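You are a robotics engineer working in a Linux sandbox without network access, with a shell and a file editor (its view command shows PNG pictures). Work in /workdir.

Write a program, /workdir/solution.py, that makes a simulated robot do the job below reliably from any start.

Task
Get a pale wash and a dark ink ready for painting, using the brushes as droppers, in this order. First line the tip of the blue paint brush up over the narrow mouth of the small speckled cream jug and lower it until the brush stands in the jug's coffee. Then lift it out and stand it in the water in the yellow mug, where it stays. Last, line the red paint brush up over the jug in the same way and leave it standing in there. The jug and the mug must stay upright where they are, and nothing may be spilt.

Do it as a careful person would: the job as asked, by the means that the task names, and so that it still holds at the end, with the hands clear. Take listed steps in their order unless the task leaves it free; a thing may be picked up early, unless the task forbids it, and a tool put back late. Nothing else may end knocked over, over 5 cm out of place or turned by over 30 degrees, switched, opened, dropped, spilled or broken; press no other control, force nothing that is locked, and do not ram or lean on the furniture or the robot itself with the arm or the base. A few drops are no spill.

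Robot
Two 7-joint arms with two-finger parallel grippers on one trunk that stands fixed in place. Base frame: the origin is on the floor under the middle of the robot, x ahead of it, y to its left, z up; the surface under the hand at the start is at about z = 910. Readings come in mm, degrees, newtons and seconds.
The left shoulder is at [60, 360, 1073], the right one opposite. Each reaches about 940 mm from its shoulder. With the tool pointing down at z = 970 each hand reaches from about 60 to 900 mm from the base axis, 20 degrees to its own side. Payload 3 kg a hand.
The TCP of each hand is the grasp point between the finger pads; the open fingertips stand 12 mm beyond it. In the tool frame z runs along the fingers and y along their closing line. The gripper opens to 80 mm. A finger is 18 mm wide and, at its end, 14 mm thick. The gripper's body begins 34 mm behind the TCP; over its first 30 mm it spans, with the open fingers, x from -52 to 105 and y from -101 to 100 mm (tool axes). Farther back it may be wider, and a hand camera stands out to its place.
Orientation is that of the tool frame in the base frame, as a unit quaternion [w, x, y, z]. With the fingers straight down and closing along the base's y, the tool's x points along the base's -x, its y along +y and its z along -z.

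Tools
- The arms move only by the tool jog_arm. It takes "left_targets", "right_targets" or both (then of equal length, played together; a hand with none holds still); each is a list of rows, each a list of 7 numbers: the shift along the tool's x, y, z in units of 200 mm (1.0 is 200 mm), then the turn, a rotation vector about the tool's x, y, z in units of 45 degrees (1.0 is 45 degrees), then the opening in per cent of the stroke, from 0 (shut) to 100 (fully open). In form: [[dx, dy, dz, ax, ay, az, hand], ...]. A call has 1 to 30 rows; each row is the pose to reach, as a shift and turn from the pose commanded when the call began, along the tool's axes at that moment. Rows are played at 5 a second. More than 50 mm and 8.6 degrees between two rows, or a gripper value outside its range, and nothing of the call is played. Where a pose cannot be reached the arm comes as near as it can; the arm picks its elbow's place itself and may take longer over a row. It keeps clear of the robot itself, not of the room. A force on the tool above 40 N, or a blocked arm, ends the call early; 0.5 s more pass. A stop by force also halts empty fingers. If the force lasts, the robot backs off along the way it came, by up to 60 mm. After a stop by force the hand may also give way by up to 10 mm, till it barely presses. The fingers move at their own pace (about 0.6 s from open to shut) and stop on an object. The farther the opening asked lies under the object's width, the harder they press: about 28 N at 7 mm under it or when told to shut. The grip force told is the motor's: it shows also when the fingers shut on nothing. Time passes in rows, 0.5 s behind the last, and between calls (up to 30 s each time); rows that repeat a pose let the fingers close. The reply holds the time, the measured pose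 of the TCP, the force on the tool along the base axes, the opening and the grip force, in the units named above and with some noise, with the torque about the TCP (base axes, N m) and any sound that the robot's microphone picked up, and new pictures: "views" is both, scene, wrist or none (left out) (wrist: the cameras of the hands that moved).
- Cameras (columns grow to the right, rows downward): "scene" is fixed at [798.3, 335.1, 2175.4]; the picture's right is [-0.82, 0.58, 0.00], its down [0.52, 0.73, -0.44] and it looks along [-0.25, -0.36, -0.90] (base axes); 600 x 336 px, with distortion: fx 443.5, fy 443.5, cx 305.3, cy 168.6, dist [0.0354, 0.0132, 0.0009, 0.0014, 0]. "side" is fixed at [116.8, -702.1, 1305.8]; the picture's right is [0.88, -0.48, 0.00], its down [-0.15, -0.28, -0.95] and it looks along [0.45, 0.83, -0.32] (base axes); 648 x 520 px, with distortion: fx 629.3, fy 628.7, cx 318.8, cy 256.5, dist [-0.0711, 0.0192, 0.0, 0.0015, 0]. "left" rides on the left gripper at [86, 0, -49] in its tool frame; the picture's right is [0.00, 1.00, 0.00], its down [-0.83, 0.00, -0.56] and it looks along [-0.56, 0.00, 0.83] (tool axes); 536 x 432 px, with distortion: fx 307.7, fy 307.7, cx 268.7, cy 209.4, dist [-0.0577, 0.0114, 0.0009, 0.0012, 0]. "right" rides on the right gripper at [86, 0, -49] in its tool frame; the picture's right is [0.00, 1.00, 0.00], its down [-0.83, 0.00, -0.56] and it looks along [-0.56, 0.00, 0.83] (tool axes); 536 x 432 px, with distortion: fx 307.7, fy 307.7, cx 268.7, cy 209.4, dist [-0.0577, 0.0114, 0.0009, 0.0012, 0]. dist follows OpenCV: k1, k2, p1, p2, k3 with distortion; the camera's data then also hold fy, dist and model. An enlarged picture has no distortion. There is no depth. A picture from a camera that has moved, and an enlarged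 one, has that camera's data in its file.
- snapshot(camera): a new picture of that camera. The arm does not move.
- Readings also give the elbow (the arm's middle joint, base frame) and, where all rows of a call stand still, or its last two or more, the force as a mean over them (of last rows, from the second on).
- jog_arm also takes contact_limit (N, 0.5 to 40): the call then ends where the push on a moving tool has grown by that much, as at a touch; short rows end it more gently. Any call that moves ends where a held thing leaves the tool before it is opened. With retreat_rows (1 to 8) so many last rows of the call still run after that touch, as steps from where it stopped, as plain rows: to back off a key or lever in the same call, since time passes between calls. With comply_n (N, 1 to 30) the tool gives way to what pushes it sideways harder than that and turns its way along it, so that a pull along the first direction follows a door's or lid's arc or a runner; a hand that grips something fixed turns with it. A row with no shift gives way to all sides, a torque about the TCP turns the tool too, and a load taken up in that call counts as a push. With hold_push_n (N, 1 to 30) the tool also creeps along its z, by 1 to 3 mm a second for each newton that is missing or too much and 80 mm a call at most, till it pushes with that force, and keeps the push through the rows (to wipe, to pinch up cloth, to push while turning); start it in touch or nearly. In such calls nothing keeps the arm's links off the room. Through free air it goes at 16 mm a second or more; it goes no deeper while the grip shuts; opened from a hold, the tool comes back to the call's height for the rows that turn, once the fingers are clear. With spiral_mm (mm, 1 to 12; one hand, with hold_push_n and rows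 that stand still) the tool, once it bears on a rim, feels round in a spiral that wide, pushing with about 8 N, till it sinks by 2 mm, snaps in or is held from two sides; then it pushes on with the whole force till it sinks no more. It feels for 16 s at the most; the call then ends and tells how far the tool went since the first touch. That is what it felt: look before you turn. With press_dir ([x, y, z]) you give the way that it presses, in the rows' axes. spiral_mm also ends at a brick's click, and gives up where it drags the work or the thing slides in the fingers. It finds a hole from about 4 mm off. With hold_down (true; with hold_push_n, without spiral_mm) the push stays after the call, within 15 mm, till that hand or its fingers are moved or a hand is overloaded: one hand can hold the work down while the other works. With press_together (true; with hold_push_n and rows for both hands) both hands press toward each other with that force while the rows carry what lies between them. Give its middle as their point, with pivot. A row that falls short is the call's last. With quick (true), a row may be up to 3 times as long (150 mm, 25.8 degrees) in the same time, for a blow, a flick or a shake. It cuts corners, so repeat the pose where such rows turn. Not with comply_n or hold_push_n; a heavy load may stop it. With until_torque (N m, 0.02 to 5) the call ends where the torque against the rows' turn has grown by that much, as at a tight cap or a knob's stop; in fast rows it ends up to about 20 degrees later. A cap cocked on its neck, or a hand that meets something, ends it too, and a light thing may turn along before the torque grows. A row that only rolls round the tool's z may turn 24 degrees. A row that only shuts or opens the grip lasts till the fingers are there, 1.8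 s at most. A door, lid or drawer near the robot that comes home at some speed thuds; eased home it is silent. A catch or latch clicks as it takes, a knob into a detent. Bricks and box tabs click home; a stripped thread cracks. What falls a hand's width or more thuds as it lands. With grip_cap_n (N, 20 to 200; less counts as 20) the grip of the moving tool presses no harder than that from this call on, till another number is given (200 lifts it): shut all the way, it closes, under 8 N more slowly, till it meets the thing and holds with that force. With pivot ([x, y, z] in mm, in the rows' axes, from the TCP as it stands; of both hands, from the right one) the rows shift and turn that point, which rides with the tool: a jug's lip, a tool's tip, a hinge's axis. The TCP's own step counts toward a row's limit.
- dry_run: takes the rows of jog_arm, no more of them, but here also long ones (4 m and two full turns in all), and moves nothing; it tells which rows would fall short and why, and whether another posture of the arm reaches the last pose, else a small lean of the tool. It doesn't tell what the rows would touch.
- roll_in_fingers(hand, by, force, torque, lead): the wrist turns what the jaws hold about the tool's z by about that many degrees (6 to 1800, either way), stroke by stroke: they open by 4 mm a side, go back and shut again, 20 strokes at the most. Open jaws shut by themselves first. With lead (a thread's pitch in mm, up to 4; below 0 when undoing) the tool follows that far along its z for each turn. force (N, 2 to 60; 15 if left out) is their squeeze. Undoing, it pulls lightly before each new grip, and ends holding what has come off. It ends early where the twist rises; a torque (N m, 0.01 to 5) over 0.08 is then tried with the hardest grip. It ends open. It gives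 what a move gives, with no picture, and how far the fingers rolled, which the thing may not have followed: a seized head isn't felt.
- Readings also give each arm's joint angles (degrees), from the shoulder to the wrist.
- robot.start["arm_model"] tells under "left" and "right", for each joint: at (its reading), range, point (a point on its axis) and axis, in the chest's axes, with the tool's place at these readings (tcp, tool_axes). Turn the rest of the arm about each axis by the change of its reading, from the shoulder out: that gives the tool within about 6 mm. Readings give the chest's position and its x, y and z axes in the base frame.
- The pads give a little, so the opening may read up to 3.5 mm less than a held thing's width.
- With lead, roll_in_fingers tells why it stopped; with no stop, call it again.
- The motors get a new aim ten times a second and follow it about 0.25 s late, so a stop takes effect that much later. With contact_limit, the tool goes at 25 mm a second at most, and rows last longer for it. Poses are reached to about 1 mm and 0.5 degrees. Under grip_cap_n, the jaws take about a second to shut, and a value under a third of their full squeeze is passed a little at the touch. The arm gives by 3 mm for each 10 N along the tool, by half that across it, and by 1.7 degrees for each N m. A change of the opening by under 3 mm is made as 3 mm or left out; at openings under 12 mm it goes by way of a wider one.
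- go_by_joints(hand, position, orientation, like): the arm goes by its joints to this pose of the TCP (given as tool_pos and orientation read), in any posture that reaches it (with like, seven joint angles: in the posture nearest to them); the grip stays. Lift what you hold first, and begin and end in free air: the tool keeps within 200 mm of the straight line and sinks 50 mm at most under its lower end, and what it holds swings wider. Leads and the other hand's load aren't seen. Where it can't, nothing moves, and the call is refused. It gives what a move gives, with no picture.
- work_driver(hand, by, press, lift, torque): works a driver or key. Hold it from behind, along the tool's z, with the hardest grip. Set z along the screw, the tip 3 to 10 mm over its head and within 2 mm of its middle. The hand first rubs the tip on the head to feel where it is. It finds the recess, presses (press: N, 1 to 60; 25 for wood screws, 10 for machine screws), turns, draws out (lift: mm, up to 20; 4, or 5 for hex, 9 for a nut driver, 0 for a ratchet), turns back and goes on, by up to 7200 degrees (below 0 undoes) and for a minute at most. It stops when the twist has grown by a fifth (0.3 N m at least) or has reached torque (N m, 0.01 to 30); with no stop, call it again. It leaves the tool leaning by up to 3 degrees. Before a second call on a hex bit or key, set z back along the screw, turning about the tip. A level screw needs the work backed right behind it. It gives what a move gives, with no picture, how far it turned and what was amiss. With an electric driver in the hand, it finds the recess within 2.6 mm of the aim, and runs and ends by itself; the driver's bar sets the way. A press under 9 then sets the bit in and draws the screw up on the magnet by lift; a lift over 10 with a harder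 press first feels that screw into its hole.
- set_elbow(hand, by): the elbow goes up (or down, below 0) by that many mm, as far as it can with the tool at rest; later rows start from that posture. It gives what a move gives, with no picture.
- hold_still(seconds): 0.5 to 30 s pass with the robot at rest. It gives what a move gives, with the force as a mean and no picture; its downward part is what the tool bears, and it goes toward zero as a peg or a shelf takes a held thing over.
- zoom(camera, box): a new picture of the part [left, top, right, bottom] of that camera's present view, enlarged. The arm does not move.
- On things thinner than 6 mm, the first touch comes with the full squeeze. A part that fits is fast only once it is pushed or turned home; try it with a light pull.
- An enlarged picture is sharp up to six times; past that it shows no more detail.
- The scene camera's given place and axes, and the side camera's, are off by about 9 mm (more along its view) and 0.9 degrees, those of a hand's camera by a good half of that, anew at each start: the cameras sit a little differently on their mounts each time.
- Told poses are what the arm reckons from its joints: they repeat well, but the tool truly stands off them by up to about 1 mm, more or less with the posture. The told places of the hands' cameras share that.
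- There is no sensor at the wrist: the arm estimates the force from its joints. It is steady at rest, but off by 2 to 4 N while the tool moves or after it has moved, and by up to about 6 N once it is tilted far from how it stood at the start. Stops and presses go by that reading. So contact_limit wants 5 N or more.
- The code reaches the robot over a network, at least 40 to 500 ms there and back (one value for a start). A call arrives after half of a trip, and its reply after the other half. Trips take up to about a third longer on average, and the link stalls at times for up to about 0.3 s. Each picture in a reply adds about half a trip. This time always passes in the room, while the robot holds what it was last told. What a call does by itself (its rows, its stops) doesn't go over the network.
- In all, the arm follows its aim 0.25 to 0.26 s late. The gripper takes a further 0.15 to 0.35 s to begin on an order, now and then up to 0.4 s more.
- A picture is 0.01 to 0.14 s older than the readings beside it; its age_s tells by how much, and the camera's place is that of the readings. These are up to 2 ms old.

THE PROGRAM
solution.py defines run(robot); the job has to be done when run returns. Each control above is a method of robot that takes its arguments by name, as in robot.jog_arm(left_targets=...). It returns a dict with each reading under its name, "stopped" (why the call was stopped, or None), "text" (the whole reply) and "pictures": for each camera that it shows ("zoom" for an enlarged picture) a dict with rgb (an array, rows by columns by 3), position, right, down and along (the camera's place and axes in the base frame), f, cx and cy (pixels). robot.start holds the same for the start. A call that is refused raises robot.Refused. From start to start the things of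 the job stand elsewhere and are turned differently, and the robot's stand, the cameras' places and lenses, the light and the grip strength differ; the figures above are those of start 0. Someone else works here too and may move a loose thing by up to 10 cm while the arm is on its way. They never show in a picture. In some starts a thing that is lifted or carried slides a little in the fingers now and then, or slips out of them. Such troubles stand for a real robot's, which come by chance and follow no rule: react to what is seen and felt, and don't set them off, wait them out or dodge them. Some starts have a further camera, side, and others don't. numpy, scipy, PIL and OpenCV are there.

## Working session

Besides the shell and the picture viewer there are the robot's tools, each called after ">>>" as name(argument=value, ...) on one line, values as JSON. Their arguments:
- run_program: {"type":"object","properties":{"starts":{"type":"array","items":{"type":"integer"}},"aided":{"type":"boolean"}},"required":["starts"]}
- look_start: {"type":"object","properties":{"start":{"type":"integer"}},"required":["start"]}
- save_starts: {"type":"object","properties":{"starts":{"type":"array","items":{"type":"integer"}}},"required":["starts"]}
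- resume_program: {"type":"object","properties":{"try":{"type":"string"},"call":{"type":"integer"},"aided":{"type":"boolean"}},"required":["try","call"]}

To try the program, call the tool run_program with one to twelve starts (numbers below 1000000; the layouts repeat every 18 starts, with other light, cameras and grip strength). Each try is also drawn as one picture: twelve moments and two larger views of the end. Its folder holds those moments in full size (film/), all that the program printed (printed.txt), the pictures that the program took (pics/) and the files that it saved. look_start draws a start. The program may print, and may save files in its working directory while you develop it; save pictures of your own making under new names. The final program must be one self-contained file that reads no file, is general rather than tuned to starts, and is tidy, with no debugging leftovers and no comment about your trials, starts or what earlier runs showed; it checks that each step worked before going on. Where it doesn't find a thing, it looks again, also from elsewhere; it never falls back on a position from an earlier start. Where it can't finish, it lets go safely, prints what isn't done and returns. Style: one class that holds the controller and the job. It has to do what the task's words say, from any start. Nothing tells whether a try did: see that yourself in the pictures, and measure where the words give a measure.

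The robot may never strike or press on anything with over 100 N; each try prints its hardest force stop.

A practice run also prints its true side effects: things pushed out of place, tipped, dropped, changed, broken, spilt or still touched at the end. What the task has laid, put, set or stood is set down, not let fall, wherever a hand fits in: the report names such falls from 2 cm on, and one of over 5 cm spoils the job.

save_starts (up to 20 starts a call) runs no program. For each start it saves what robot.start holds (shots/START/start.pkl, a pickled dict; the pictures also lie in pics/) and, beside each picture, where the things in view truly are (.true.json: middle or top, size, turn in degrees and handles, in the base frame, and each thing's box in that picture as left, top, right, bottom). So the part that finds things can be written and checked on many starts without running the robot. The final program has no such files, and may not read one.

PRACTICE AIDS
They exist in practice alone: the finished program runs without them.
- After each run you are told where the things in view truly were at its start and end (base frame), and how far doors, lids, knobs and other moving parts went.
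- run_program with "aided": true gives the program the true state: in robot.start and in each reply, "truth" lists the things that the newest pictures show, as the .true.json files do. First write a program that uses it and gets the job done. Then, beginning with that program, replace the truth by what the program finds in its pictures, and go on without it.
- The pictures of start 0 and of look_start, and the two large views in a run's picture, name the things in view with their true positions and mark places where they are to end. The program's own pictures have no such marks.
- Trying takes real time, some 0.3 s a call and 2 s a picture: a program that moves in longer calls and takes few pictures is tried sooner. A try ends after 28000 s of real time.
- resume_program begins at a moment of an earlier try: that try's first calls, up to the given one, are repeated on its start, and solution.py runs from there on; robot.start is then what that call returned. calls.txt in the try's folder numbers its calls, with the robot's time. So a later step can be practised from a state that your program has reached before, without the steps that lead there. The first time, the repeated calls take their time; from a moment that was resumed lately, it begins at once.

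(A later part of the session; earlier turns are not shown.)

```bash
cd /workdir/dev && cat p0_head.py p1_motion.py
```

```text
"""Dips the blue brush in the jug, stands it in the mug, and stands the red brush in the jug.

Each of the three steps is the same: find the brush, take it, line its tip up over the
vessel while the other hand's camera watches, lower it to the bottom, ease it against the
rim, let go, and look that it stands. Lengths are in mm, angles in degrees, all in the base frame.
"""
import itertools
from types import SimpleNamespace as Record

import cv2
import numpy as np
from scipy import ndimage, optimize
from scipy.spatial.transform import Rotation

UP = np.array([0.0, 0.0, 1.0])
OTHER = {"left": "right", "right": "left"}

# The arm, stretched straight up: shoulder to elbow, elbow to wrist, wrist to TCP.
UPPER_ARM = np.array([82.5, 0.0, 316.0])
FOREARM = np.array([-82.5, 0.0, 384.0])
HAND = np.array([-88.0, 0.0, 207.0])
JOINT_SIGNS = {"left": np.array([-1, 1, -1, 1, -1, 1, -1]), "right": np.ones(7)}
JOINT_WEIGHTS = np.array([1.0, 1.0, 1.0, 1.0, 0.7, 0.7, 0.4])
CAMERA_PLACE = np.array([86.0, 0.0, -49.0])
CAMERA_AXES = np.array([[0.0, 1.0, 0.0], [-0.8262, 0.0, -0.5634], [-0.5634, 0.0, 0.8262]]).T
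FINGERTIP = 12.0
FINGER_HALF_WIDTH = 9.0
STROKE = 80.0

# Balls (x, y, z, radius) that cover the arm's links, each in its link's frame.
UPPER_ARM_BALLS = [(0, 0, 0, 125), (0, 0, 130, 75), (0, 0, 215, 70), (40, 0, 285, 75)]
FOREARM_BALLS = [(0, -50, 0, 68), (0, 50, 0, 68), (-55, 0, 55, 72), (-82, 0, 130, 65), (-82, 0, 200, 72),
                 (-82, 0, 260, 95), (-82, 0, 320, 105)]
WRIST_BALLS = [(0, 0, 0, 62), (0, -72, 0, 58), (0, 72, 0, 58), (-45, 0, 0, 56), (-88, 0, -48, 56),
               (-88, 0, -5, 54), (-88, 0, 35, 52)]
HAND_BALLS = ([(0, y, z, 24) for y in range(-80, 81, 16) for z in (-54, -67, -82)]
              + [(-38, y, z, 15) for y in (-12, 12) for z in (-54, -72)]
              + [(88, 0, -56, 23), (62, 0, -74, 12), (42, 0, -86, 12), (0, 0, -125, 50)]
              + [(x, y, -122, 28) for x in (-16, 16) for y in (-66, -44, 44, 66)])
# One finger, from its pad outward.
FINGER_BALLS = [(0, 7, 2, 11), (0, 10, -12, 12), (0, 14, -26, 15)]

COUNTER_Z = 910.0
# Whatever travels stays this far over the counter, above any vessel that may have been moved.
SAFE_HEIGHT = 100.0
LIFT = SAFE_HEIGHT + 28.0
# The part of the room that is mapped, and boxes (low corner, high corner) that the arms
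# stay out of: the walls, the robot's mast, and both ends of the work top.
MAP_LOW, MAP_HIGH = np.array([380.0, -440.0]), np.array([1040.0, 400.0])
MAP_CELL, MAP_HEIGHT = 6.0, 270.0
KEEP_OUT = np.array([[(1000, -2000, 0), (2000, 2000, 3000)], [(-2000, -2000, 0), (2000, -790, 3000)],
                     [(-2000, -60, 0), (40, 60, 3000)], [(690, -2000, 0), (2000, -450, 1225)],
                     [(660, 360, 0), (2000, 2000, 1170)], [(-2000, -2000, 0), (2000, 2000, 800)]], float)
# Where the left hand's camera looks from, and at what; mirrored for the right hand.
PARKING = np.array([(560, 380, 1360), (680, -20, COUNTER_Z)])
LOOKOUTS = np.array([[(780, 200, 1350), (720, -20, COUNTER_Z)], [(560, 20, 1380), (700, 60, COUNTER_Z)],
                     [(420, 210, 1320), (680, 120, COUNTER_Z)]])

# A brush, measured from its tip: where its coloured handle begins, and where it ends.
BRUSH_NECK, BRUSH_LENGTH, BRUSH_RADIUS = 42.0, 185.0, 3.5
# A vessel: colour, outer profile (height, radius), free radius and height of the narrowest
# place inside, height of its floor, and how far its handle stands out from its axis.
VESSELS = {
    "jug": Record(colour="cream", bore=21.0, bore_height=66.0, floor=5.0, reach=64.0,
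                  profile=np.array([(0, 20), (10, 25), (22, 29), (32, 30), (45, 28), (58, 24), (68, 23.5), (80, 26)])),
    "mug": Record(colour="yellow", bore=35.0, bore_height=95.0, floor=6.0, reach=79.0,
                  profile=np.array([(0.0, 37.0), (5.0, 39.0), (95.0, 39.0)])),
}
STEPS = [("blue", "jug"), ("blue", "mug"), ("red", "jug")]
# The fingers' opening round a brush, the widths that they read on one, and their height over the counter.
BRUSH_OPENING, BRUSH_WIDTHS, FINGER_CLEARANCE = 34.0, (1.5, 9.0), 1.6
# How far back along its fingers a hand waits before it takes a standing brush, and after it has let one go.
STAND_OFF = 65.0
# The gaps that a plan should keep, the best first, and how often a step is tried.
PLAN_GAPS = (18.0, 10.0, 4.0)
ATTEMPTS = 12


class BrushJob:
    """The controller of both arms and their cameras, and the job done with them."""

    def __init__(self, robot):
        self.robot = robot
        self.readings = dict(robot.start)
        self.random = np.random.default_rng(0)
        model = robot.start["arm_model"]
        chest = np.array(robot.start["chest position"])
        self.shoulder = {side: chest + model[side]["point"][0] for side in OTHER}
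        self.limits = {side: np.array(model[side]["range"]).T for side in OTHER}
        self.home = {side: self.joints(side) for side in OTHER}
        self.parked = {}
        self.opening = {side: STROKE for side in OTHER}
        self.mount_error = {side: np.zeros(6) for side in OTHER}
        # The map of the counter: its cells, the height of what stands on each, and which of them are bare.
        self.cells = self.lattice(MAP_LOW, MAP_HIGH, MAP_CELL)
        self.clutter = np.full(self.cells.shape[:2], MAP_HEIGHT - 20.0)
        self.bare = np.zeros(self.cells.shape[:2], bool)
        self.vessels = {}
        # The brushes as last seen, the one in a hand (in the tool's frame), and the vessel that each was left in.
        self.brushes = {}
        self.held = None
        self.set_down = {}
        # How much chance goes into a choice between ways, so that one that failed is not simply repeated.
        self.variety = 0
        self.field = None
        self.update_field()

    # ---------------------------------------------------------------- geometry

    @staticmethod
    def unit(vector):
        vector = np.asarray(vector, float)
        return vector / np.linalg.norm(vector, axis=-1, keepdims=True)

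    @staticmethod
    def heading(degrees):
        """Level unit vectors at these angles from the base's x."""
        angle = np.radians(degrees)
        return np.stack([np.cos(angle), np.sin(angle), 0 * angle], -1)

    @staticmethod
    def turn(axis, radians):
        """Rotation matrices about the y (1) or z (2) axis."""
        cos, sin = np.cos(radians), np.sin(radians)
        matrix = np.zeros(np.shape(radians) + (3, 3))
        first, second = (axis + 1) % 3, (axis + 2) % 3
        matrix[..., axis, axis] = 1
        matrix[..., first, first] = matrix[..., second, second] = cos
        matrix[..., second, first], matrix[..., first, second] = sin, -sin
        return matrix

    @staticmethod
    def apply(matrix, vector):
        return (matrix @ np.asarray(vector, float)[..., None])[..., 0]

    @classmethod
    def frame(cls, z, x):
        """Axes with this z, and with x as near to the given one as can be."""
        z = cls.unit(z)
        y = cls.unit(np.cross(z, x))
        return np.stack(np.broadcast_arrays(np.cross(y, z), y, z), -1)

    @staticmethod
    def lattice(low, high, step):
        """A grid of points in the plane, indexed by the first and then the second coordinate."""
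        ticks = [np.arange(a, b + step / 2, step) for a, b in zip(low, high)]
        return np.stack(np.meshgrid(*ticks, indexing="ij"), -1)

    @staticmethod
    def at_height(points, z):
        return np.concatenate([points[..., :2], np.broadcast_to(z, points.shape[:-1])[..., None]], -1)

    @staticmethod
    def between(start, end, share):
        """The pose this share of the way from one pose to another."""
        twist = Rotation.from_matrix(start[1].T @ end[1]).as_rotvec()
        return (start[0] + share * (end[0] - start[0]),
                start[1] @ Rotation.from_rotvec(share * twist).as_matrix())

    @staticmethod
    def apart(first, second):
        """The distance and the angle between two poses."""
        return (np.linalg.norm(first[0] - second[0]),
                np.degrees(Rotation.from_matrix(first[1].T @ second[1]).magnitude()))

    # -------------------------------------------------------------- kinematics

    def joints(self, side):
        return np.array(self.readings[side + "_joint angles"], float)

    def pose(self, side):
        """The tool's place and axes."""
        w, x, y, z = self.readings[side + "_orientation"]
        return np.array(self.readings[side + "_tool_pos"], float), Rotation.from_quat([x, y, z, w]).as_matrix()

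    def links(self, side, joints):
        """The poses of upper arm, forearm, wrist and tool."""
        angle = np.moveaxis(np.radians(joints) * JOINT_SIGNS[side], -1, 0)
        upper = self.turn(2, angle[0]) @ self.turn(1, angle[1]) @ self.turn(2, angle[2])
        fore = upper @ self.turn(1, angle[3])
        wrist = fore @ self.turn(2, angle[4]) @ self.turn(1, angle[5])
        elbow_at = self.shoulder[side] + upper @ UPPER_ARM
        wrist_at = elbow_at + fore @ FOREARM
        return [(self.shoulder[side] + 0 * elbow_at, upper), (elbow_at, fore), (wrist_at, wrist),
                (wrist_at + wrist @ HAND, wrist @ self.turn(2, angle[6]))]

    def postures(self, side, places, axes, step=8.0):
        """All postures for these tool poses, sampled along the last joint, and the pose of each."""
        low, high = self.limits[side]
        last = np.radians(np.arange(low[6] + step / 2, high[6], step)) * JOINT_SIGNS[side][6]
        index = np.repeat(np.arange(len(places)), len(last))
        last = np.tile(last, len(places))
        wrist = axes[index] @ self.turn(2, -last)
        span = places[index] - wrist @ HAND - self.shoulder[side]
        first, second = np.linalg.norm(UPPER_ARM), np.linalg.norm(FOREARM)
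        straight = np.arctan2(UPPER_ARM[0], UPPER_ARM[2]) - np.arctan2(FOREARM[0], FOREARM[2])
        with np.errstate(invalid="ignore"):
            bend = straight + np.arccos(((span ** 2).sum(-1) - first ** 2 - second ** 2) / (2 * first * second))
            in_fore = self.turn(1, -bend) @ UPPER_ARM + FOREARM
            in_wrist = np.einsum("nij,ni->nj", wrist, span)
            roll = np.arcsin(-in_wrist[:, 1] / in_fore[:, 0])
        index, last, wrist, bend, in_fore, in_wrist, roll = (
            array[np.isfinite(roll)] for array in (index, last, wrist, bend, in_fore, in_wrist, roll))
        found = []
        for twist in (roll, np.pi - roll):
            pitch = (np.arctan2(in_fore[:, 0] * np.cos(twist), in_fore[:, 2])
                     - np.arctan2(in_wrist[:, 0], in_wrist[:, 2]))
            upper = wrist @ self.turn(1, -pitch) @ self.turn(2, -twist) @ self.turn(1, -bend)
            for sign in (1, -1):
                found.append(np.stack([np.arctan2(sign * upper[:, 1, 2], sign * upper[:, 0, 2]),
                                       sign * np.arccos(np.clip(upper[:, 2, 2], -1, 1)),
                                       np.arctan2(sign * upper[:, 2, 1], -sign * upper[:, 2, 0]),
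                                       bend, twist, pitch, last], -1))
        middle = (low + high) / 2
        joints = (np.degrees(np.concatenate(found)) * JOINT_SIGNS[side] - middle + 180) % 360 - 180 + middle
        usable = self.slack(side, joints) > 3
        return joints[usable], np.tile(index, 4)[usable]

    def slack(self, side, joints):
        """How far the nearest joint is from its end, from a straight elbow or from a folded wrist."""
        low, high = self.limits[side]
        elbow, wrist = joints[..., 3], joints[..., 5]
        room = np.minimum(joints - low, high - joints).min(-1)
        return np.minimum.reduce([room, elbow - 36, 160 - elbow, wrist + 10, 160 - wrist])

    def strain(self, side, joints):
        """A cost for postures that are near their limits, far from the usual one or low in the elbow."""
        elbow = self.links(side, joints)[1][0] - self.shoulder[side]
        return (np.maximum(0, 25 - self.slack(side, joints)) ** 2 / 150
                + np.linalg.norm((joints - self.home[side]) * JOINT_WEIGHTS, axis=-1) / 100
                + np.maximum(0, 120 - elbow[..., 2]) / 100)

    def follow(self, side, joints, poses):
        """The postures passed on straight lines through these poses, or None if the arm can't."""
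        path = [joints]
        for goal in poses:
            start = self.links(side, joints)[3]
            distance, angle = self.apart(start, goal)
            count = int(max(distance / 20, angle / 5)) + 1
            for share in np.arange(1, count + 1) / count:
                place, axes = self.between(start, goal, share)
                for _ in range(3):
                    places, frames = self.links(side, joints + np.vstack([np.zeros(7), 0.1 * np.eye(7)]))[3]
                    error = np.c_[place - places, 300 * Rotation.from_matrix(axes @ frames.swapaxes(1, 2)).as_rotvec()]
                    jacobian = (error[0] - error[1:]).T / 0.1
                    joints = joints + jacobian.T @ np.linalg.solve(jacobian @ jacobian.T + 0.01 * np.eye(6), error[0])
                jump = np.abs(joints - path[-1]).max()
                if np.linalg.norm(error[0]) > 1.5 or jump > 20 or self.slack(side, joints) < 1:
                    return None
                path.append(joints)

    # --------------------------------------------------------------- clearance

    @staticmethod
    def placed(balls, place, axes):
        """Balls given in a frame, moved to the base frame."""
        balls = np.asarray(balls, float)
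        centres = balls[:, :3] @ np.swapaxes(axes, -1, -2) + place[..., None, :]
        return np.concatenate([centres, np.broadcast_to(balls[:, 3:], centres.shape[:-1] + (1,))], -1)

    @staticmethod
    def finger_balls(opening):
        return [(x, sign * (y + opening / 2), z, radius) for x, y, z, radius in FINGER_BALLS for sign in (1, -1)]

    @staticmethod
    def brush_points(brush, count=16):
        """Points along a brush, from its tip to its end."""
        return brush.tip + np.linspace(0, BRUSH_LENGTH, count)[:, None] * brush.axis

    def balls(self, side, joints, opening=None, with_brush=False):
        """Balls that cover an arm in these postures."""
        tool = HAND_BALLS + self.finger_balls(self.opening[side] if opening is None else opening)
        if with_brush and self.held and self.held.side == side:
            tool = tool + [(*point, 6) for point in self.brush_points(self.held)]
        parts = (UPPER_ARM_BALLS, FOREARM_BALLS, WRIST_BALLS, tool)
        return np.concatenate([self.placed(part, *link) for part, link in zip(parts, self.links(side, joints))], -2)

    def update_field(self, without=None):
        """Works out the distance from each place over the counter to the nearest thing on it."""
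        heights = self.clutter.copy()

        def raise_post(centre, radius, top):
            near = np.linalg.norm(self.cells - centre[:2], axis=-1) <= radius
            heights[near] = np.maximum(heights[near], top)

        for name, vessel in self.vessels.items():
            shape = VESSELS[name]
            raise_post(vessel.centre, shape.profile[:, 1].max() if vessel.mapped else shape.reach, shape.profile[-1, 0])
        for colour, brush in self.brushes.items():
            if colour != without:
                for point in self.brush_points(brush, count=40):
                    raise_post(point, 6.0, point[2] + BRUSH_RADIUS - COUNTER_Z)
        levels = np.arange(0, MAP_HEIGHT + 150, MAP_CELL)
        free = (levels >= heights[..., None] + MAP_CELL / 2) | (heights[..., None] <= 0)
        self.field = ndimage.distance_transform_edt(free, sampling=MAP_CELL).astype(np.float32) - MAP_CELL / 3

    @staticmethod
    def depth_in(region, points):
        """How far these points lie inside a region of the map; below nought outside it."""
        region = np.pad(region, 1)
        depth = MAP_CELL * (ndimage.distance_transform_edt(region) - ndimage.distance_transform_edt(~region))
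        cells = np.moveaxis((points[..., :2] - MAP_LOW) / MAP_CELL + 1, -1, 0)
        return ndimage.map_coordinates(depth, cells, order=1, mode="nearest")

    def room_gap(self, balls):
        """The least gap between these balls and the things on the counter or the bounds of the room."""
        centres, radii = balls[..., :3], balls[..., 3]
        index = (centres - [*MAP_LOW, COUNTER_Z]) / MAP_CELL
        inside = np.clip(index, 0, np.array(self.field.shape) - 1)
        gap = ndimage.map_coordinates(self.field, inside.reshape(-1, 3).T, order=1).reshape(radii.shape)
        gap = np.hypot(np.maximum(gap, 0), np.linalg.norm(index - inside, axis=-1) * MAP_CELL)
        for low, high in KEEP_OUT:
            gap = np.minimum(gap, np.linalg.norm(centres - np.clip(centres, low, high), axis=-1))
        return (gap - radii).min(-1)

    @staticmethod
    def counter_gap(balls):
        """The least gap between these balls and the counter."""
        before = np.maximum(MAP_LOW[0] - balls[..., 0], 0)
        return (np.hypot(before, np.maximum(balls[..., 2] - COUNTER_Z, 0)) - balls[..., 3]).min(-1)

    def self_gap(self, side, balls):
        """The gap between an arm's wrist and hand and the column that it stands on."""
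        balls = balls[..., len(UPPER_ARM_BALLS) + len(FOREARM_BALLS):, :]
        offset = balls[..., :3] - self.shoulder[side]
        offset[..., 2] = np.maximum(offset[..., 2] - 100, 0)
        return (np.linalg.norm(offset, axis=-1) - balls[..., 3]).min(-1) - 130

    @staticmethod
    def ball_gap(balls, others):
        """The least gap between these balls and one set of others."""
        centres = balls[..., :3]
        squares = (centres ** 2).sum(-1)[..., None] + (others[:, :3] ** 2).sum(-1) - 2 * centres @ others[:, :3].T
        return (np.sqrt(np.maximum(squares, 0)) - others[:, 3] - balls[..., 3:]).min((-1, -2))

    def free_gap(self, side, joints):
        """The least gap all round an arm that moves through the air, with what it holds."""
        balls = self.balls(side, joints, with_brush=True)
        other = self.balls(OTHER[side], self.joints(OTHER[side]), with_brush=True)
        return np.minimum.reduce([self.room_gap(balls), self.counter_gap(balls) - SAFE_HEIGHT,
                                  self.self_gap(side, balls), self.ball_gap(balls, other) - 10])

    def work_gap(self, side, joints, opening):
        """The least gap round an arm at work, whose fingers may come down to the counter."""
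        balls = self.balls(side, joints, opening)
        other = self.balls(OTHER[side], self.joints(OTHER[side]))
        return np.minimum.reduce([self.room_gap(balls), self.self_gap(side, balls), self.ball_gap(balls, other) - 10,
                                  2 * self.counter_gap(balls[..., :-2 * len(FINGER_BALLS), :])])

    # ------------------------------------------------------------------ motion

    def call(self, control, **arguments):
        """Uses one of the robot's controls and keeps its readings."""
        reply = getattr(self.robot, control)(**arguments)
        self.readings.update(reply)
        return reply

    def slide(self, side, poses, speed=100.0, contact_limit=None):
        """Moves the tool on straight lines through these poses. Tells whether it got there."""
        origin = start = self.pose(side)
        rows = []
        for goal in poses:
            distance, angle = self.apart(start, goal)
            count = min(int(max(distance, 4 * angle) / (speed / 5)) + 1, 30 // len(poses))
            for share in np.arange(1, count + 1) / count:
                place, axes = self.between(start, goal, share)
                twist = Rotation.from_matrix(origin[1].T @ axes).as_rotvec(degrees=True)
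                rows.append([*(origin[1].T @ (place - origin[0]) / 200).tolist(), *(twist / 45).tolist(),
                             100 * self.opening[side] / STROKE])
            start = goal
        options = {"contact_limit": contact_limit} if contact_limit else {}
        try:
            reply = self.call("jog_arm", **{side + "_targets": rows}, views="none", **options)
        except self.robot.Refused:
            return False
        distance, angle = self.apart(self.pose(side), poses[-1])
        return not reply["stopped"] and distance < 4 and angle < 3

    def grip(self, side, opening):
        """Opens or shuts the fingers, and gives the width at which they came to rest."""
        self.opening[side] = opening
        row = [0.0] * 6 + [100 * opening / STROKE]
        self.call("jog_arm", **{side + "_targets": [row] * 4}, views="none")
        return self.readings[side + "_gripper_width"]

    def route(self, side, goal):
        """Postures that lead from the present one to this one through free air, or None."""
        ends = np.array([self.joints(side), goal])
        end_gaps, end_places = self.free_gap(side, ends), self.links(side, ends)[3][0]

        def passable(first, second):
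            path = np.linspace(first, second, int(np.abs(second - first).max() / 3) + 2)
            from_ends = np.linalg.norm(self.links(side, path)[3][0][:, None] - end_places, axis=-1)
            return (self.free_gap(side, path) >= np.minimum(25, (end_gaps - 3 + 0.1 * from_ends).min(1))).all()

        def nearest(tree, joints):
            return min(tree, key=lambda branch: np.linalg.norm((branch[-1] - joints) * JOINT_WEIGHTS))

        def shortened(stops):
            if len(stops) == 1:
                return []
            last = next(k for k in range(len(stops) - 1, 0, -1) if k == 1 or passable(stops[0], stops[k]))
            return [stops[last]] + shortened(stops[last:])

        if passable(*ends):
            return [goal]
        # Two trees of postures grow toward each other, first straight up and then ever more widely.
        trees = [[[end]] for end in ends]
        for count in range(900):
            tree, opposite = trees[count % 2], trees[1 - count % 2]
            if count < 6:
                place, axes = self.links(side, tree[-1][-1])[3]
                path = self.follow(side, tree[-1][-1], [(place + 50 * UP, axes)])
                wish = tree[-1][-1] if path is None else path[-1]
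            else:
                wish = ends[0] + self.random.uniform() * (goal - ends[0]) + self.random.normal(0, 8 + count / 15, 7)
            branch = nearest(tree, wish)
            step = branch[-1] + (wish - branch[-1]) * 35 / max(np.linalg.norm(wish - branch[-1]), 35)
            if self.slack(side, step) > 3 and passable(branch[-1], step):
                tree.append(branch + [step])
                meeting = nearest(opposite, step)
                if passable(step, meeting[-1]):
                    return shortened((tree[-1] + meeting[::-1])[::-1 if count % 2 else 1])
        return None

    def swing(self, side, goal):
        """Takes an arm to a posture, in halves where the way bends or is refused. Tells whether it got there."""
        start = self.joints(side)
        length = np.abs(goal - start).max()
        if length < 0.5:
            return True
        places, axes = self.links(side, np.array([start, (start + goal) / 2, goal]))[3]
        if np.linalg.norm(places[1] - (places[0] + places[2]) / 2) < 45:
            orientation = np.roll(Rotation.from_matrix(axes[2]).as_quat(), 1)
            try:
                return not self.call("go_by_joints", hand=side, position=places[2].tolist(),
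                                     orientation=orientation.tolist(), like=goal.tolist())["stopped"]
            except self.robot.Refused:
                if length < 16:
                    return self.slide(side, [(places[2], axes[2])])
        return (self.swing(side, (start + goal) / 2) and np.abs(goal - self.joints(side)).max() < 0.9 * length
                and self.swing(side, goal))

    def travel(self, side, goal):
        """Takes an arm to a posture through free air. Tells whether it got there."""
        stops = self.route(side, goal)
        return stops is not None and all(self.swing(side, stop) for stop in stops)

    def ranked(self, side, start, places, axes, costs, least_gap, opening):
        """Yields (pose index, posture, cost) for the postures that keep clear of the room, the cheapest first."""
        hands = self.placed(HAND_BALLS + self.finger_balls(opening), places, axes)
        roomy = np.flatnonzero(self.room_gap(hands) >= least_gap)
        joints, index = self.postures(side, places[roomy], axes[roomy])
        total = (costs[roomy[index]] + self.strain(side, joints)
                 + np.linalg.norm((joints - start) * JOINT_WEIGHTS, axis=-1) / 120)
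        order = np.argsort(total)[:8000]
        for first in range(0, len(order), 200):
            batch = order[first:first + 200]
            for choice in batch[self.work_gap(side, joints[batch], opening) >= least_gap]:
                yield roomy[index[choice]], joints[choice], total[choice]

    def aim(self, side, places, target, costs, keep_from=()):
        """Takes a hand's camera to the best of these places and points it at the target."""
        rolls = self.heading(np.arange(0, 360, 30))
        along = np.repeat(self.unit(target - places), len(rolls), 0)
        axes = self.frame(along, np.tile(rolls, (len(places), 1))) @ CAMERA_AXES.T
        tool_places = np.repeat(places, len(rolls), 0) - axes @ CAMERA_PLACE
        other = OTHER[side]
        others = self.balls(other, np.array([self.joints(other), *keep_from]), STROKE, with_brush=True).reshape(-1, 4)
        ranked = self.ranked(side, self.joints(side), tool_places, axes, np.repeat(costs, len(rolls)), 30, STROKE)
        fit = (joints for _, joints, _ in ranked
               if self.free_gap(side, joints) > 20 and self.ball_gap(self.balls(side, joints), others) > 40)
        return any(self.travel(side, joints) for joints in itertools.islice(fit, 0, 12, 4))
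```

```bash
cd /workdir/dev && cat p2_vision.py
```

```text
    # ---------------------------------------------------------------- pictures

    def look(self, side):
        return self.view(side, self.call("snapshot", camera=side)["pictures"][side])

    def view(self, side, picture):
        """A picture with its camera, its colour maps, and the part of it that the robot leaves free."""
        axes = np.column_stack([picture["right"], picture["down"], picture["along"]])
        rgb = picture["rgb"].astype(np.float32)
        view = Record(side=side, place=np.array(picture["position"]), axes=Rotation.from_matrix(axes).as_matrix(),
                      focal=np.array([picture["f"], picture.get("fy", picture["f"])]),
                      middle=np.array([picture["cx"], picture["cy"]]), dist=np.array(picture.get("dist", np.zeros(5))),
                      grey=rgb.mean(-1), open=np.ones(rgb.shape[:2], np.float32))
        other = OTHER[side]
        fingers = self.placed(self.finger_balls(self.readings[side + "_gripper_width"]), *self.pose(side))
        balls = np.vstack([fingers + [0, 0, 0, 6], self.balls(other, self.joints(other))])
        for pixel, depth, radius in zip(*self.project(view, balls[:, :3]), balls[:, 3]):
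            if depth > radius and np.abs(pixel).max() < 5000:
                size = int(1.15 * radius * view.focal[0] / depth)
                cv2.circle(view.open, tuple(pixel.astype(int).tolist()), size, 0, -1)
        view.colour = self.colour_maps(rgb, view.open > 0)
        return view

    @staticmethod
    def colour_maps(rgb, free):
        """How much each pixel looks like each thing sought, once the picture's colour cast is taken out."""
        grey, smooth = rgb.mean(-1), cv2.GaussianBlur(rgb, (0, 0), 0.8)
        plain = smooth[free & (np.ptp(smooth, axis=-1) < 0.2 * grey) & (grey > 50)]
        if len(plain) > 1000:
            smooth /= np.median(plain / plain.mean(-1, keepdims=True), axis=0)
        level = np.median(plain) if len(plain) > 1000 else 128.0
        light = smooth.mean(-1)
        red, green, blue = np.moveaxis(smooth / (light[..., None] + 0.1 * level), -1, 0)
        warm, rosy = (red + green) / 2 - blue, red - green

        def ramp(value, low, high):
            return np.clip((value - low) / (high - low), 0, 1).astype(np.float32)

        return {
            "red": np.maximum(np.minimum(red - 2 * green + blue, red - blue), 0).astype(np.float32),
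            "blue": np.maximum(np.minimum(blue - red, 2 * (blue - green)), 0).astype(np.float32),
            "yellow": ramp(warm - 2 * np.maximum(rosy - 0.1, 0), 0.3, 0.7),
            "cream": ramp(warm - 1.5 * np.abs(rosy - 0.015), 0.02, 0.08) * ramp(-warm, -0.55, -0.35),
            "thing": np.maximum(ramp(np.hypot(warm, rosy), 0.04, 0.09), ramp(-light, -0.55 * level, -0.45 * level)),
        }

    def camera(self, view, error=None):
        """Where a view's camera truly is, and its axes."""
        error = self.mount_error[view.side] if error is None else error
        return view.place + view.axes @ error[:3], view.axes @ Rotation.from_rotvec(error[3:], degrees=True).as_matrix()

    def project(self, view, points):
        """The pixels at which these points show, and their depths."""
        place, axes = self.camera(view)
        seen = (points - place) @ axes
        depth = seen[..., 2]
        x, y = (np.clip(seen[..., k] / np.maximum(depth, 1.0), -4, 4) for k in (0, 1))
        k1, k2, p1, p2, k3 = view.dist
        r2 = x * x + y * y
        gain = 1 + r2 * (k1 + r2 * (k2 + r2 * k3))
        bent = np.stack([x * gain + 2 * p1 * x * y + p2 * (r2 + 2 * x * x),
                         y * gain + 2 * p2 * x * y + p1 * (r2 + 2 * y * y)], -1)
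        return bent * view.focal + view.middle, depth

    def sample(self, view, points, *images):
        """What these images of a view hold at a grid of points; nought outside the picture."""
        pixels, depth = self.project(view, points)
        pixels = np.where(depth[..., None] > 20, pixels, -10).astype(np.float32)
        return [cv2.remap(image, pixels, None, cv2.INTER_LINEAR) for image in images]

    # ------------------------------------------------------------- the counter

    def speckle(self, view, step):
        """The counter's fine pattern as this view shows it from above, and where it shows at all."""
        points = self.at_height(self.lattice(MAP_LOW, MAP_HIGH, step), COUNTER_Z)
        grey, thing, free = self.sample(view, points, view.grey, view.colour["thing"], view.open)
        shown = cv2.erode(((free > 0.99) & (cv2.blur(thing, (5, 5)) < 0.5)).astype(np.uint8), np.ones((3, 3))) > 0
        fine = cv2.GaussianBlur(grey, (0, 0), 0.7) - cv2.GaussianBlur(grey, (0, 0), 2.5)
        fine /= np.sqrt(cv2.GaussianBlur(fine * fine, (0, 0), 3.0) + 0.5)
        return fine * shown, shown

    def calibrate(self, views):
        """Finds how the hand cameras sit on their mounts, by matching the counter's speckle between views."""
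        step, half, search = 1.25, 20, 18
        patterns = [self.speckle(view, step) for view in views]
        rays = []
        for (a, (first, first_shown)), (b, (second, second_shown)) in itertools.combinations(enumerate(patterns), 2):
            reach = half + search
            for i, j in itertools.product(*(range(reach, size - reach, 2 * half) for size in first.shape)):
                patch = np.s_[i - half:i + half + 1, j - half:j + half + 1]
                if min(first_shown[patch].mean(), second_shown[patch].mean()) < 0.9:
                    continue
                match = cv2.matchTemplate(second[i - reach:i + reach + 1, j - reach:j + reach + 1], first[patch],
                                          cv2.TM_CCOEFF_NORMED)
                u, v = np.unravel_index(match.argmax(), match.shape)
                if match[u, v] < 0.35 or min(u, v) == 0 or max(u, v) == 2 * search:
                    continue
                near = np.maximum(match[u - 1:u + 2, v - 1:v + 2] - match[u, v] / 2, 0)
                shift = np.array([u, v]) - search - 1 + ndimage.center_of_mass(near)
                for index, cell in ((a, np.array([i, j])), (b, [i, j] + shift)):
                    place, axes = self.camera(views[index])
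                    rays.append([index, *((np.append(MAP_LOW + step * cell, COUNTER_Z) - place) @ axes)])
        if len(rays) < 60:
            return
        which, rays = np.array(rays)[:, 0].astype(int), np.array(rays)[:, 1:]
        spread = np.tile([4, 4, 9, 0.4, 0.4, 0.4], 2)

        def misfit(unknown):
            errors = dict(zip(OTHER, unknown.reshape(2, 6)))
            cameras = [self.camera(view, errors[view.side]) for view in views]
            places, axes = (np.array(part)[which] for part in zip(*cameras))
            ways = self.apply(axes, rays)
            hits = places[:, :2] + ways[:, :2] * (COUNTER_Z - places[:, 2:]) / ways[:, 2:]
            return np.r_[(hits[::2] - hits[1::2]).ravel() / 3, unknown / spread]

        unknown = optimize.least_squares(misfit, np.zeros(12), loss="soft_l1", f_scale=0.5, x_scale=spread).x
        self.mount_error = dict(zip(OTHER, unknown.reshape(2, 6)))

    def map_counter(self, views):
        """Maps where the counter is bare, and how high the things on it may be."""
        fine = 4
        agreement = 0
        for (first, _), (second, _) in itertools.combinations([self.speckle(v, MAP_CELL / fine) for v in views], 2):
            agreement = np.maximum(agreement, cv2.blur(first * second, (13, 13))[::fine, ::fine])
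        bare = np.zeros(self.cells.shape[:2], bool)
        bare[:agreement.shape[0], :agreement.shape[1]] = agreement[:bare.shape[0], :bare.shape[1]] > 0.35
        labels, _ = ndimage.label(ndimage.binary_opening(bare, np.ones((5, 5))))
        if not labels.any():
            return
        self.bare = labels == np.bincount(labels[labels > 0]).argmax()

        # A place is empty if some view sees plain grey through it. Beyond the counter's front
        # and left edge the background has colours of its own, so a view says nothing there.
        front, left = self.cells[self.bare][:, 0].min() + 10, self.cells[self.bare][:, 1].max() - 10
        levels = np.arange(12.0, MAP_HEIGHT, MAP_CELL)
        points = np.concatenate([self.at_height(self.cells, COUNTER_Z + level) for level in levels])
        empty, witnesses = False, 0
        for view in views:
            tint = np.maximum(view.colour["red"], view.colour["blue"])
            brush = cv2.dilate(cv2.morphologyEx(tint, cv2.MORPH_TOPHAT, np.ones((11, 11))), np.ones((3, 3))) > 0.15
            thing = ((cv2.blur(view.colour["thing"], (3, 3)) > 0.5) & ~brush).astype(np.uint8)
            thing = cv2.dilate(cv2.morphologyEx(thing, cv2.MORPH_CLOSE, np.ones((7, 7))), np.ones((3, 3)))
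            thing, free = self.sample(view, points, thing.astype(np.float32), view.open)
            place, _ = self.camera(view)
            behind = place + (points - place) * (place[2] - COUNTER_Z) / np.maximum(place[2] - points[..., 2:], 1)
            empty = empty | ((free > 0.99) & (thing < 0.01))
            witnesses = witnesses + ((free > 0.99) & (behind[..., 0] > front) & (behind[..., 1] < left))
        solid = ((witnesses >= 2) & ~empty).reshape(len(levels), *self.bare.shape)
        labels, _ = ndimage.label(solid)
        levels = levels[:, None, None]
        grounded = np.isin(labels, labels[0][solid[0]])
        bulky = (solid.cumsum(0) * MAP_CELL > 0.55 * levels) & (levels < 190)
        self.clutter = ((solid & (grounded | bulky)) * levels).max(0)

    # ------------------------------------------------------------- the vessels

    def vessel_fit(self, view, shape, centre, half, step):
        """How well a vessel's outline fits its colour in this view for centres round this one, and with what weight."""
        heights, radii = shape.profile.T
        middle = COUNTER_Z + heights[-1] / 2
        place, _ = self.camera(view)
        slope = (centre[:2] - place[:2]) / (middle - place[2])
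        band = 6.0
        size = step * np.ceil((1.15 * radii.max() + band + np.abs(slope) * heights[-1] * 0.65) / step)
        if size.max() > 160:
            return 0.0, 0.0
        offsets = self.lattice(-size, size, step)
        levels = np.linspace(0, heights[-1], 17)
        shares = (COUNTER_Z + levels - middle) / (middle - place[2])
        off_axis = np.linalg.norm(offsets + shares[:, None, None, None] * (centre[:2] + offsets - place[:2]), axis=-1)
        outside = (off_axis - np.interp(levels, heights, radii)[:, None, None]).min(0)
        wall = ((outside < 0) & (outside > -2 * band) & (off_axis[-1] > radii[-1] - 3)).astype(np.float32)
        rim = ((outside > 0) & (outside < band)).astype(np.float32)
        points = self.at_height(centre[:2] + self.lattice(-size - half, size + half, step), middle)
        colour, free = self.sample(view, points, view.colour[shape.colour], view.open)
        (in_wall, wall_free), (in_rim, rim_free) = (
            [cv2.matchTemplate(image, mask / max(mask.sum(), 1), cv2.TM_CCORR) for image in (colour * free, free)]
            for mask in (wall, rim))
        weight = np.clip(2 * np.minimum(wall_free, rim_free) - 0.8, 0, 1)
        return in_wall / np.maximum(wall_free, 0.1) - in_rim / np.maximum(rim_free, 0.1), weight

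    def best_centre(self, views, name, centre, half, step):
        """The best fitting centre of a vessel near this one, its fit, and how much of it could be seen."""
        fits = [self.vessel_fit(view, VESSELS[name], centre, half, step) for view in views]
        offsets = self.lattice([-half] * 2, [half] * 2, step)
        weight = sum(weight for _, weight in fits) + np.zeros(offsets.shape[:2])
        score = sum(fit * weight for fit, weight in fits) / np.maximum(weight, 1.0)
        best = np.unravel_index(score.argmax(), score.shape)
        return np.append(centre[:2] + offsets[best], COUNTER_Z), score[best], weight[best]

    def find_vessel(self, views, name):
        """Where on the counter a vessel stands, or None."""
        tiles = self.lattice(MAP_LOW + 48, MAP_HIGH, 96).reshape(-1, 2)
        centre, _, _ = max((self.best_centre(views, name, tile, 48, 4.0) for tile in tiles), key=lambda fit: fit[1])
        centre, score, _ = self.best_centre(views, name, centre, 8, 1.0)
        return centre if score > 0.25 else None

    # ------------------------------------------------------------- the brushes

    def stroke(self, view, colour, origin, first, second, half, step, hidden=45.0):
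        """The handle-like stroke of this colour on a piece of a plane, as its thick end and its other end, or None.

        A stretch of the given length may be hidden.
        """
        grid = self.lattice(-np.array(half), half, step)
        tint, = self.sample(view, origin + grid[..., :1] * first + grid[..., 1:] * second, view.colour[colour])
        width = int(18 / step) | 1
        tint = cv2.morphologyEx(tint, cv2.MORPH_TOPHAT, cv2.getStructuringElement(cv2.MORPH_ELLIPSE, (width, width)))
        marked = tint > 0.13
        lines = cv2.HoughLinesP(marked.astype(np.uint8), 1, np.pi / 360, int(20 / step),
                                minLineLength=25 / step, maxLineGap=6 / step)
        spots, weights = grid[marked], tint[marked].astype(float)
        best, best_mass = None, 0.0
        for j0, i0, j1, i1 in [] if lines is None else lines[:60, 0]:
            centre, way = (grid[i0, j0] + grid[i1, j1]) / 2, self.unit(grid[i1, j1] - grid[i0, j0])
            span = np.array([-0.5, 0.5]) * np.linalg.norm(grid[i1, j1] - grid[i0, j0])
            for _ in range(4):
                along, across = (spots - centre) @ way, (spots - centre) @ [-way[1], way[0]]
                near = (np.abs(across) < 6) & (along > span[0] - hidden) & (along < span[1] + hidden)
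                ticks = np.arange(along[near].min() - 1.5 * step, along[near].max() + 2 * step, step)
                mass = ndimage.uniform_filter1d(np.histogram(along[near], ticks, weights=weights[near])[0], 3)
                solid = ndimage.binary_opening(mass > 0.2 * np.percentile(mass, 90), np.ones(int(5 / step)))
                if not solid.any():
                    break
                near &= solid[np.clip(np.digitize(along, ticks) - 1, 0, len(solid) - 1)]
                ends = centre + np.outer(ticks[np.flatnonzero(solid)[[0, -1]] + [0, 1]], way)
                centre = np.average(spots[near], axis=0, weights=weights[near])
                way = np.linalg.eigh(np.cov(spots[near].T, aweights=weights[near]))[1][:, 1]
                span = np.sort((ends - centre) @ way)
            else:
                beside = (np.abs(across) >= 6) & (np.abs(across) < 12) & (along > span[0]) & (along < span[1])
                total = weights[near].sum() - 3 * weights[beside].sum()
                if np.ptp(span) < BRUSH_LENGTH and total > max(best_mass, 40 / step ** 2):
                    best, best_mass = centre + np.outer(span[np.argsort(np.abs(span))], way), total
        return None if best is None else origin + best[:, :1] * first + best[:, 1:] * second

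    def find_lying(self, views, colour):
        """A brush that views from different sides agree to lie on the counter, or None."""
        origin, half = np.append((MAP_LOW + MAP_HIGH) / 2, COUNTER_Z + BRUSH_RADIUS), (MAP_HIGH - MAP_LOW) / 2
        strokes, places = [], []
        for view in views:
            ends = self.stroke(view, colour, origin, *np.eye(3)[:2], half, 1.5)
            share = 0 if ends is None else np.linalg.norm(ends[1] - ends[0]) / (BRUSH_LENGTH - BRUSH_NECK)
            # The handle's thin end may be too faint to show, so each stroke is drawn out to its full length.
            if 0.75 < share < 1.1:
                strokes.append(ends[0] + (ends - ends[0]) / share)
                places.append(view.place)
        strokes, places = np.array(strokes), np.array(places)
        groups = [np.linalg.norm(strokes - ends, axis=-1).max(-1) < 10 for ends in strokes]
        group = max(groups, key=np.sum, default=None)
        if group is None or np.ptp(places[group], axis=0).max() < 160:
            return None
        neck, end = strokes[group].mean(0)
        axis = self.unit(end - neck)
        return Record(tip=neck - BRUSH_NECK * axis, axis=axis, vessel=None)

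    def still_lies(self, views, colour):
        """Tells whether a brush is where it was found, by the first of these views that shows the place."""
        brush = self.brushes[colour]
        along, across = np.moveaxis(self.lattice((5, -7), (BRUSH_LENGTH + 40, 7), 0.5)[::8], -1, 0)
        points = brush.tip + along[..., None] * brush.axis + across[..., None] * np.cross(UP, brush.axis)
        beyond = np.maximum(BRUSH_NECK - along[:, 0], along[:, 0] - BRUSH_LENGTH)
        for view in views:
            tint, free = self.sample(view, points, view.colour[colour], view.open)
            steep = self.unit(self.camera(view)[0] - points)[..., 2] > 0.4
            shown, coloured = ((free > 0.99) & steep).all(1), np.ptp(tint, axis=1) > 0.1
            if (shown & (beyond < -12)).sum() >= 10:
                return coloured[shown & (beyond < -12)].mean() > 0.85 and coloured[shown & (beyond > 12)].sum() < 3
        return True

    def find_standing(self, views, colour, name):
        """A brush that stands in this vessel, from views of at least two sides, or None."""
        shape, centre = VESSELS[name], self.vessels[name].centre
        heights = np.array([shape.floor, shape.profile[-1, 0], 150.0])
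        middle = centre + 120 * UP
        # Each view gives a plane that the brush lies in: a line at each of the three heights.
        normals, offsets = [], []
        for view in views:
            place, _ = self.camera(view)
            axes = self.frame(middle - place, UP)
            ends = self.stroke(view, colour, middle, axes[:, 0], axes[:, 1], (110, 120), 1.0)
            if ends is not None:
                normal = self.unit(np.cross(ends[0] - place, ends[1] - place))
                normals.append(normal[:2])
                offsets.append(normal @ (place - centre) - normal[2] * heights)
        normals, offsets = np.array(normals), np.array(offsets)
        groups = []
        for pair in map(list, itertools.combinations(range(len(normals)), 2)):
            if np.linalg.svd(normals[pair])[1][-1] > 0.22:
                spots = np.linalg.solve(normals[pair], offsets[pair])
                if (np.linalg.norm(spots, axis=0) < [48, shape.profile[-1, 1] + 7, 130]).all():
                    groups.append(np.abs(normals @ spots - offsets).max(1) < 7)
        group = max(groups, key=np.sum, default=None)
        if group is None or 2 * group.sum() < len(normals):
            return None
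        low, _, high = np.linalg.lstsq(normals[group], offsets[group], rcond=None)[0].T
        return Record(tip=centre + [*low, shape.floor], axis=self.unit([*(high - low), np.ptp(heights)]), vessel=name)

    def find_held(self, view):
        """Measures how the held brush sits between the pads. Tells whether it could be seen."""
        held = self.held
        place, axes = self.pose(held.side)
        tip, axis = place + axes @ held.tip, axes @ held.axis
        middle = tip + (BRUSH_NECK + BRUSH_LENGTH) / 2 * axis
        ends = self.stroke(view, held.colour, middle, axis, np.cross(axes[:, 1], axis), (130, 90), 0.7, 110.0)
        if ends is None:
            return False
        neck, end = (ends[np.argsort(ends @ axis)] - place) @ axes
        axis = self.unit(end - neck)
        # Either end of the handle may be hidden, so the one counts that tells of the lesser shift.
        tips = np.array([neck - BRUSH_NECK * axis, end - BRUSH_LENGTH * axis])
        shifts = np.abs(tips @ axis - held.tip @ held.axis)
        if (np.linalg.norm(end - neck) < 35 or np.linalg.norm(np.cross(neck, axis)) > 25
                or min(shifts.min(), 2 * np.linalg.norm(tips[0] - tips[1])) > 25):
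            return False
        held.tip, held.axis = tips[shifts.argmin()], axis
        return True
```

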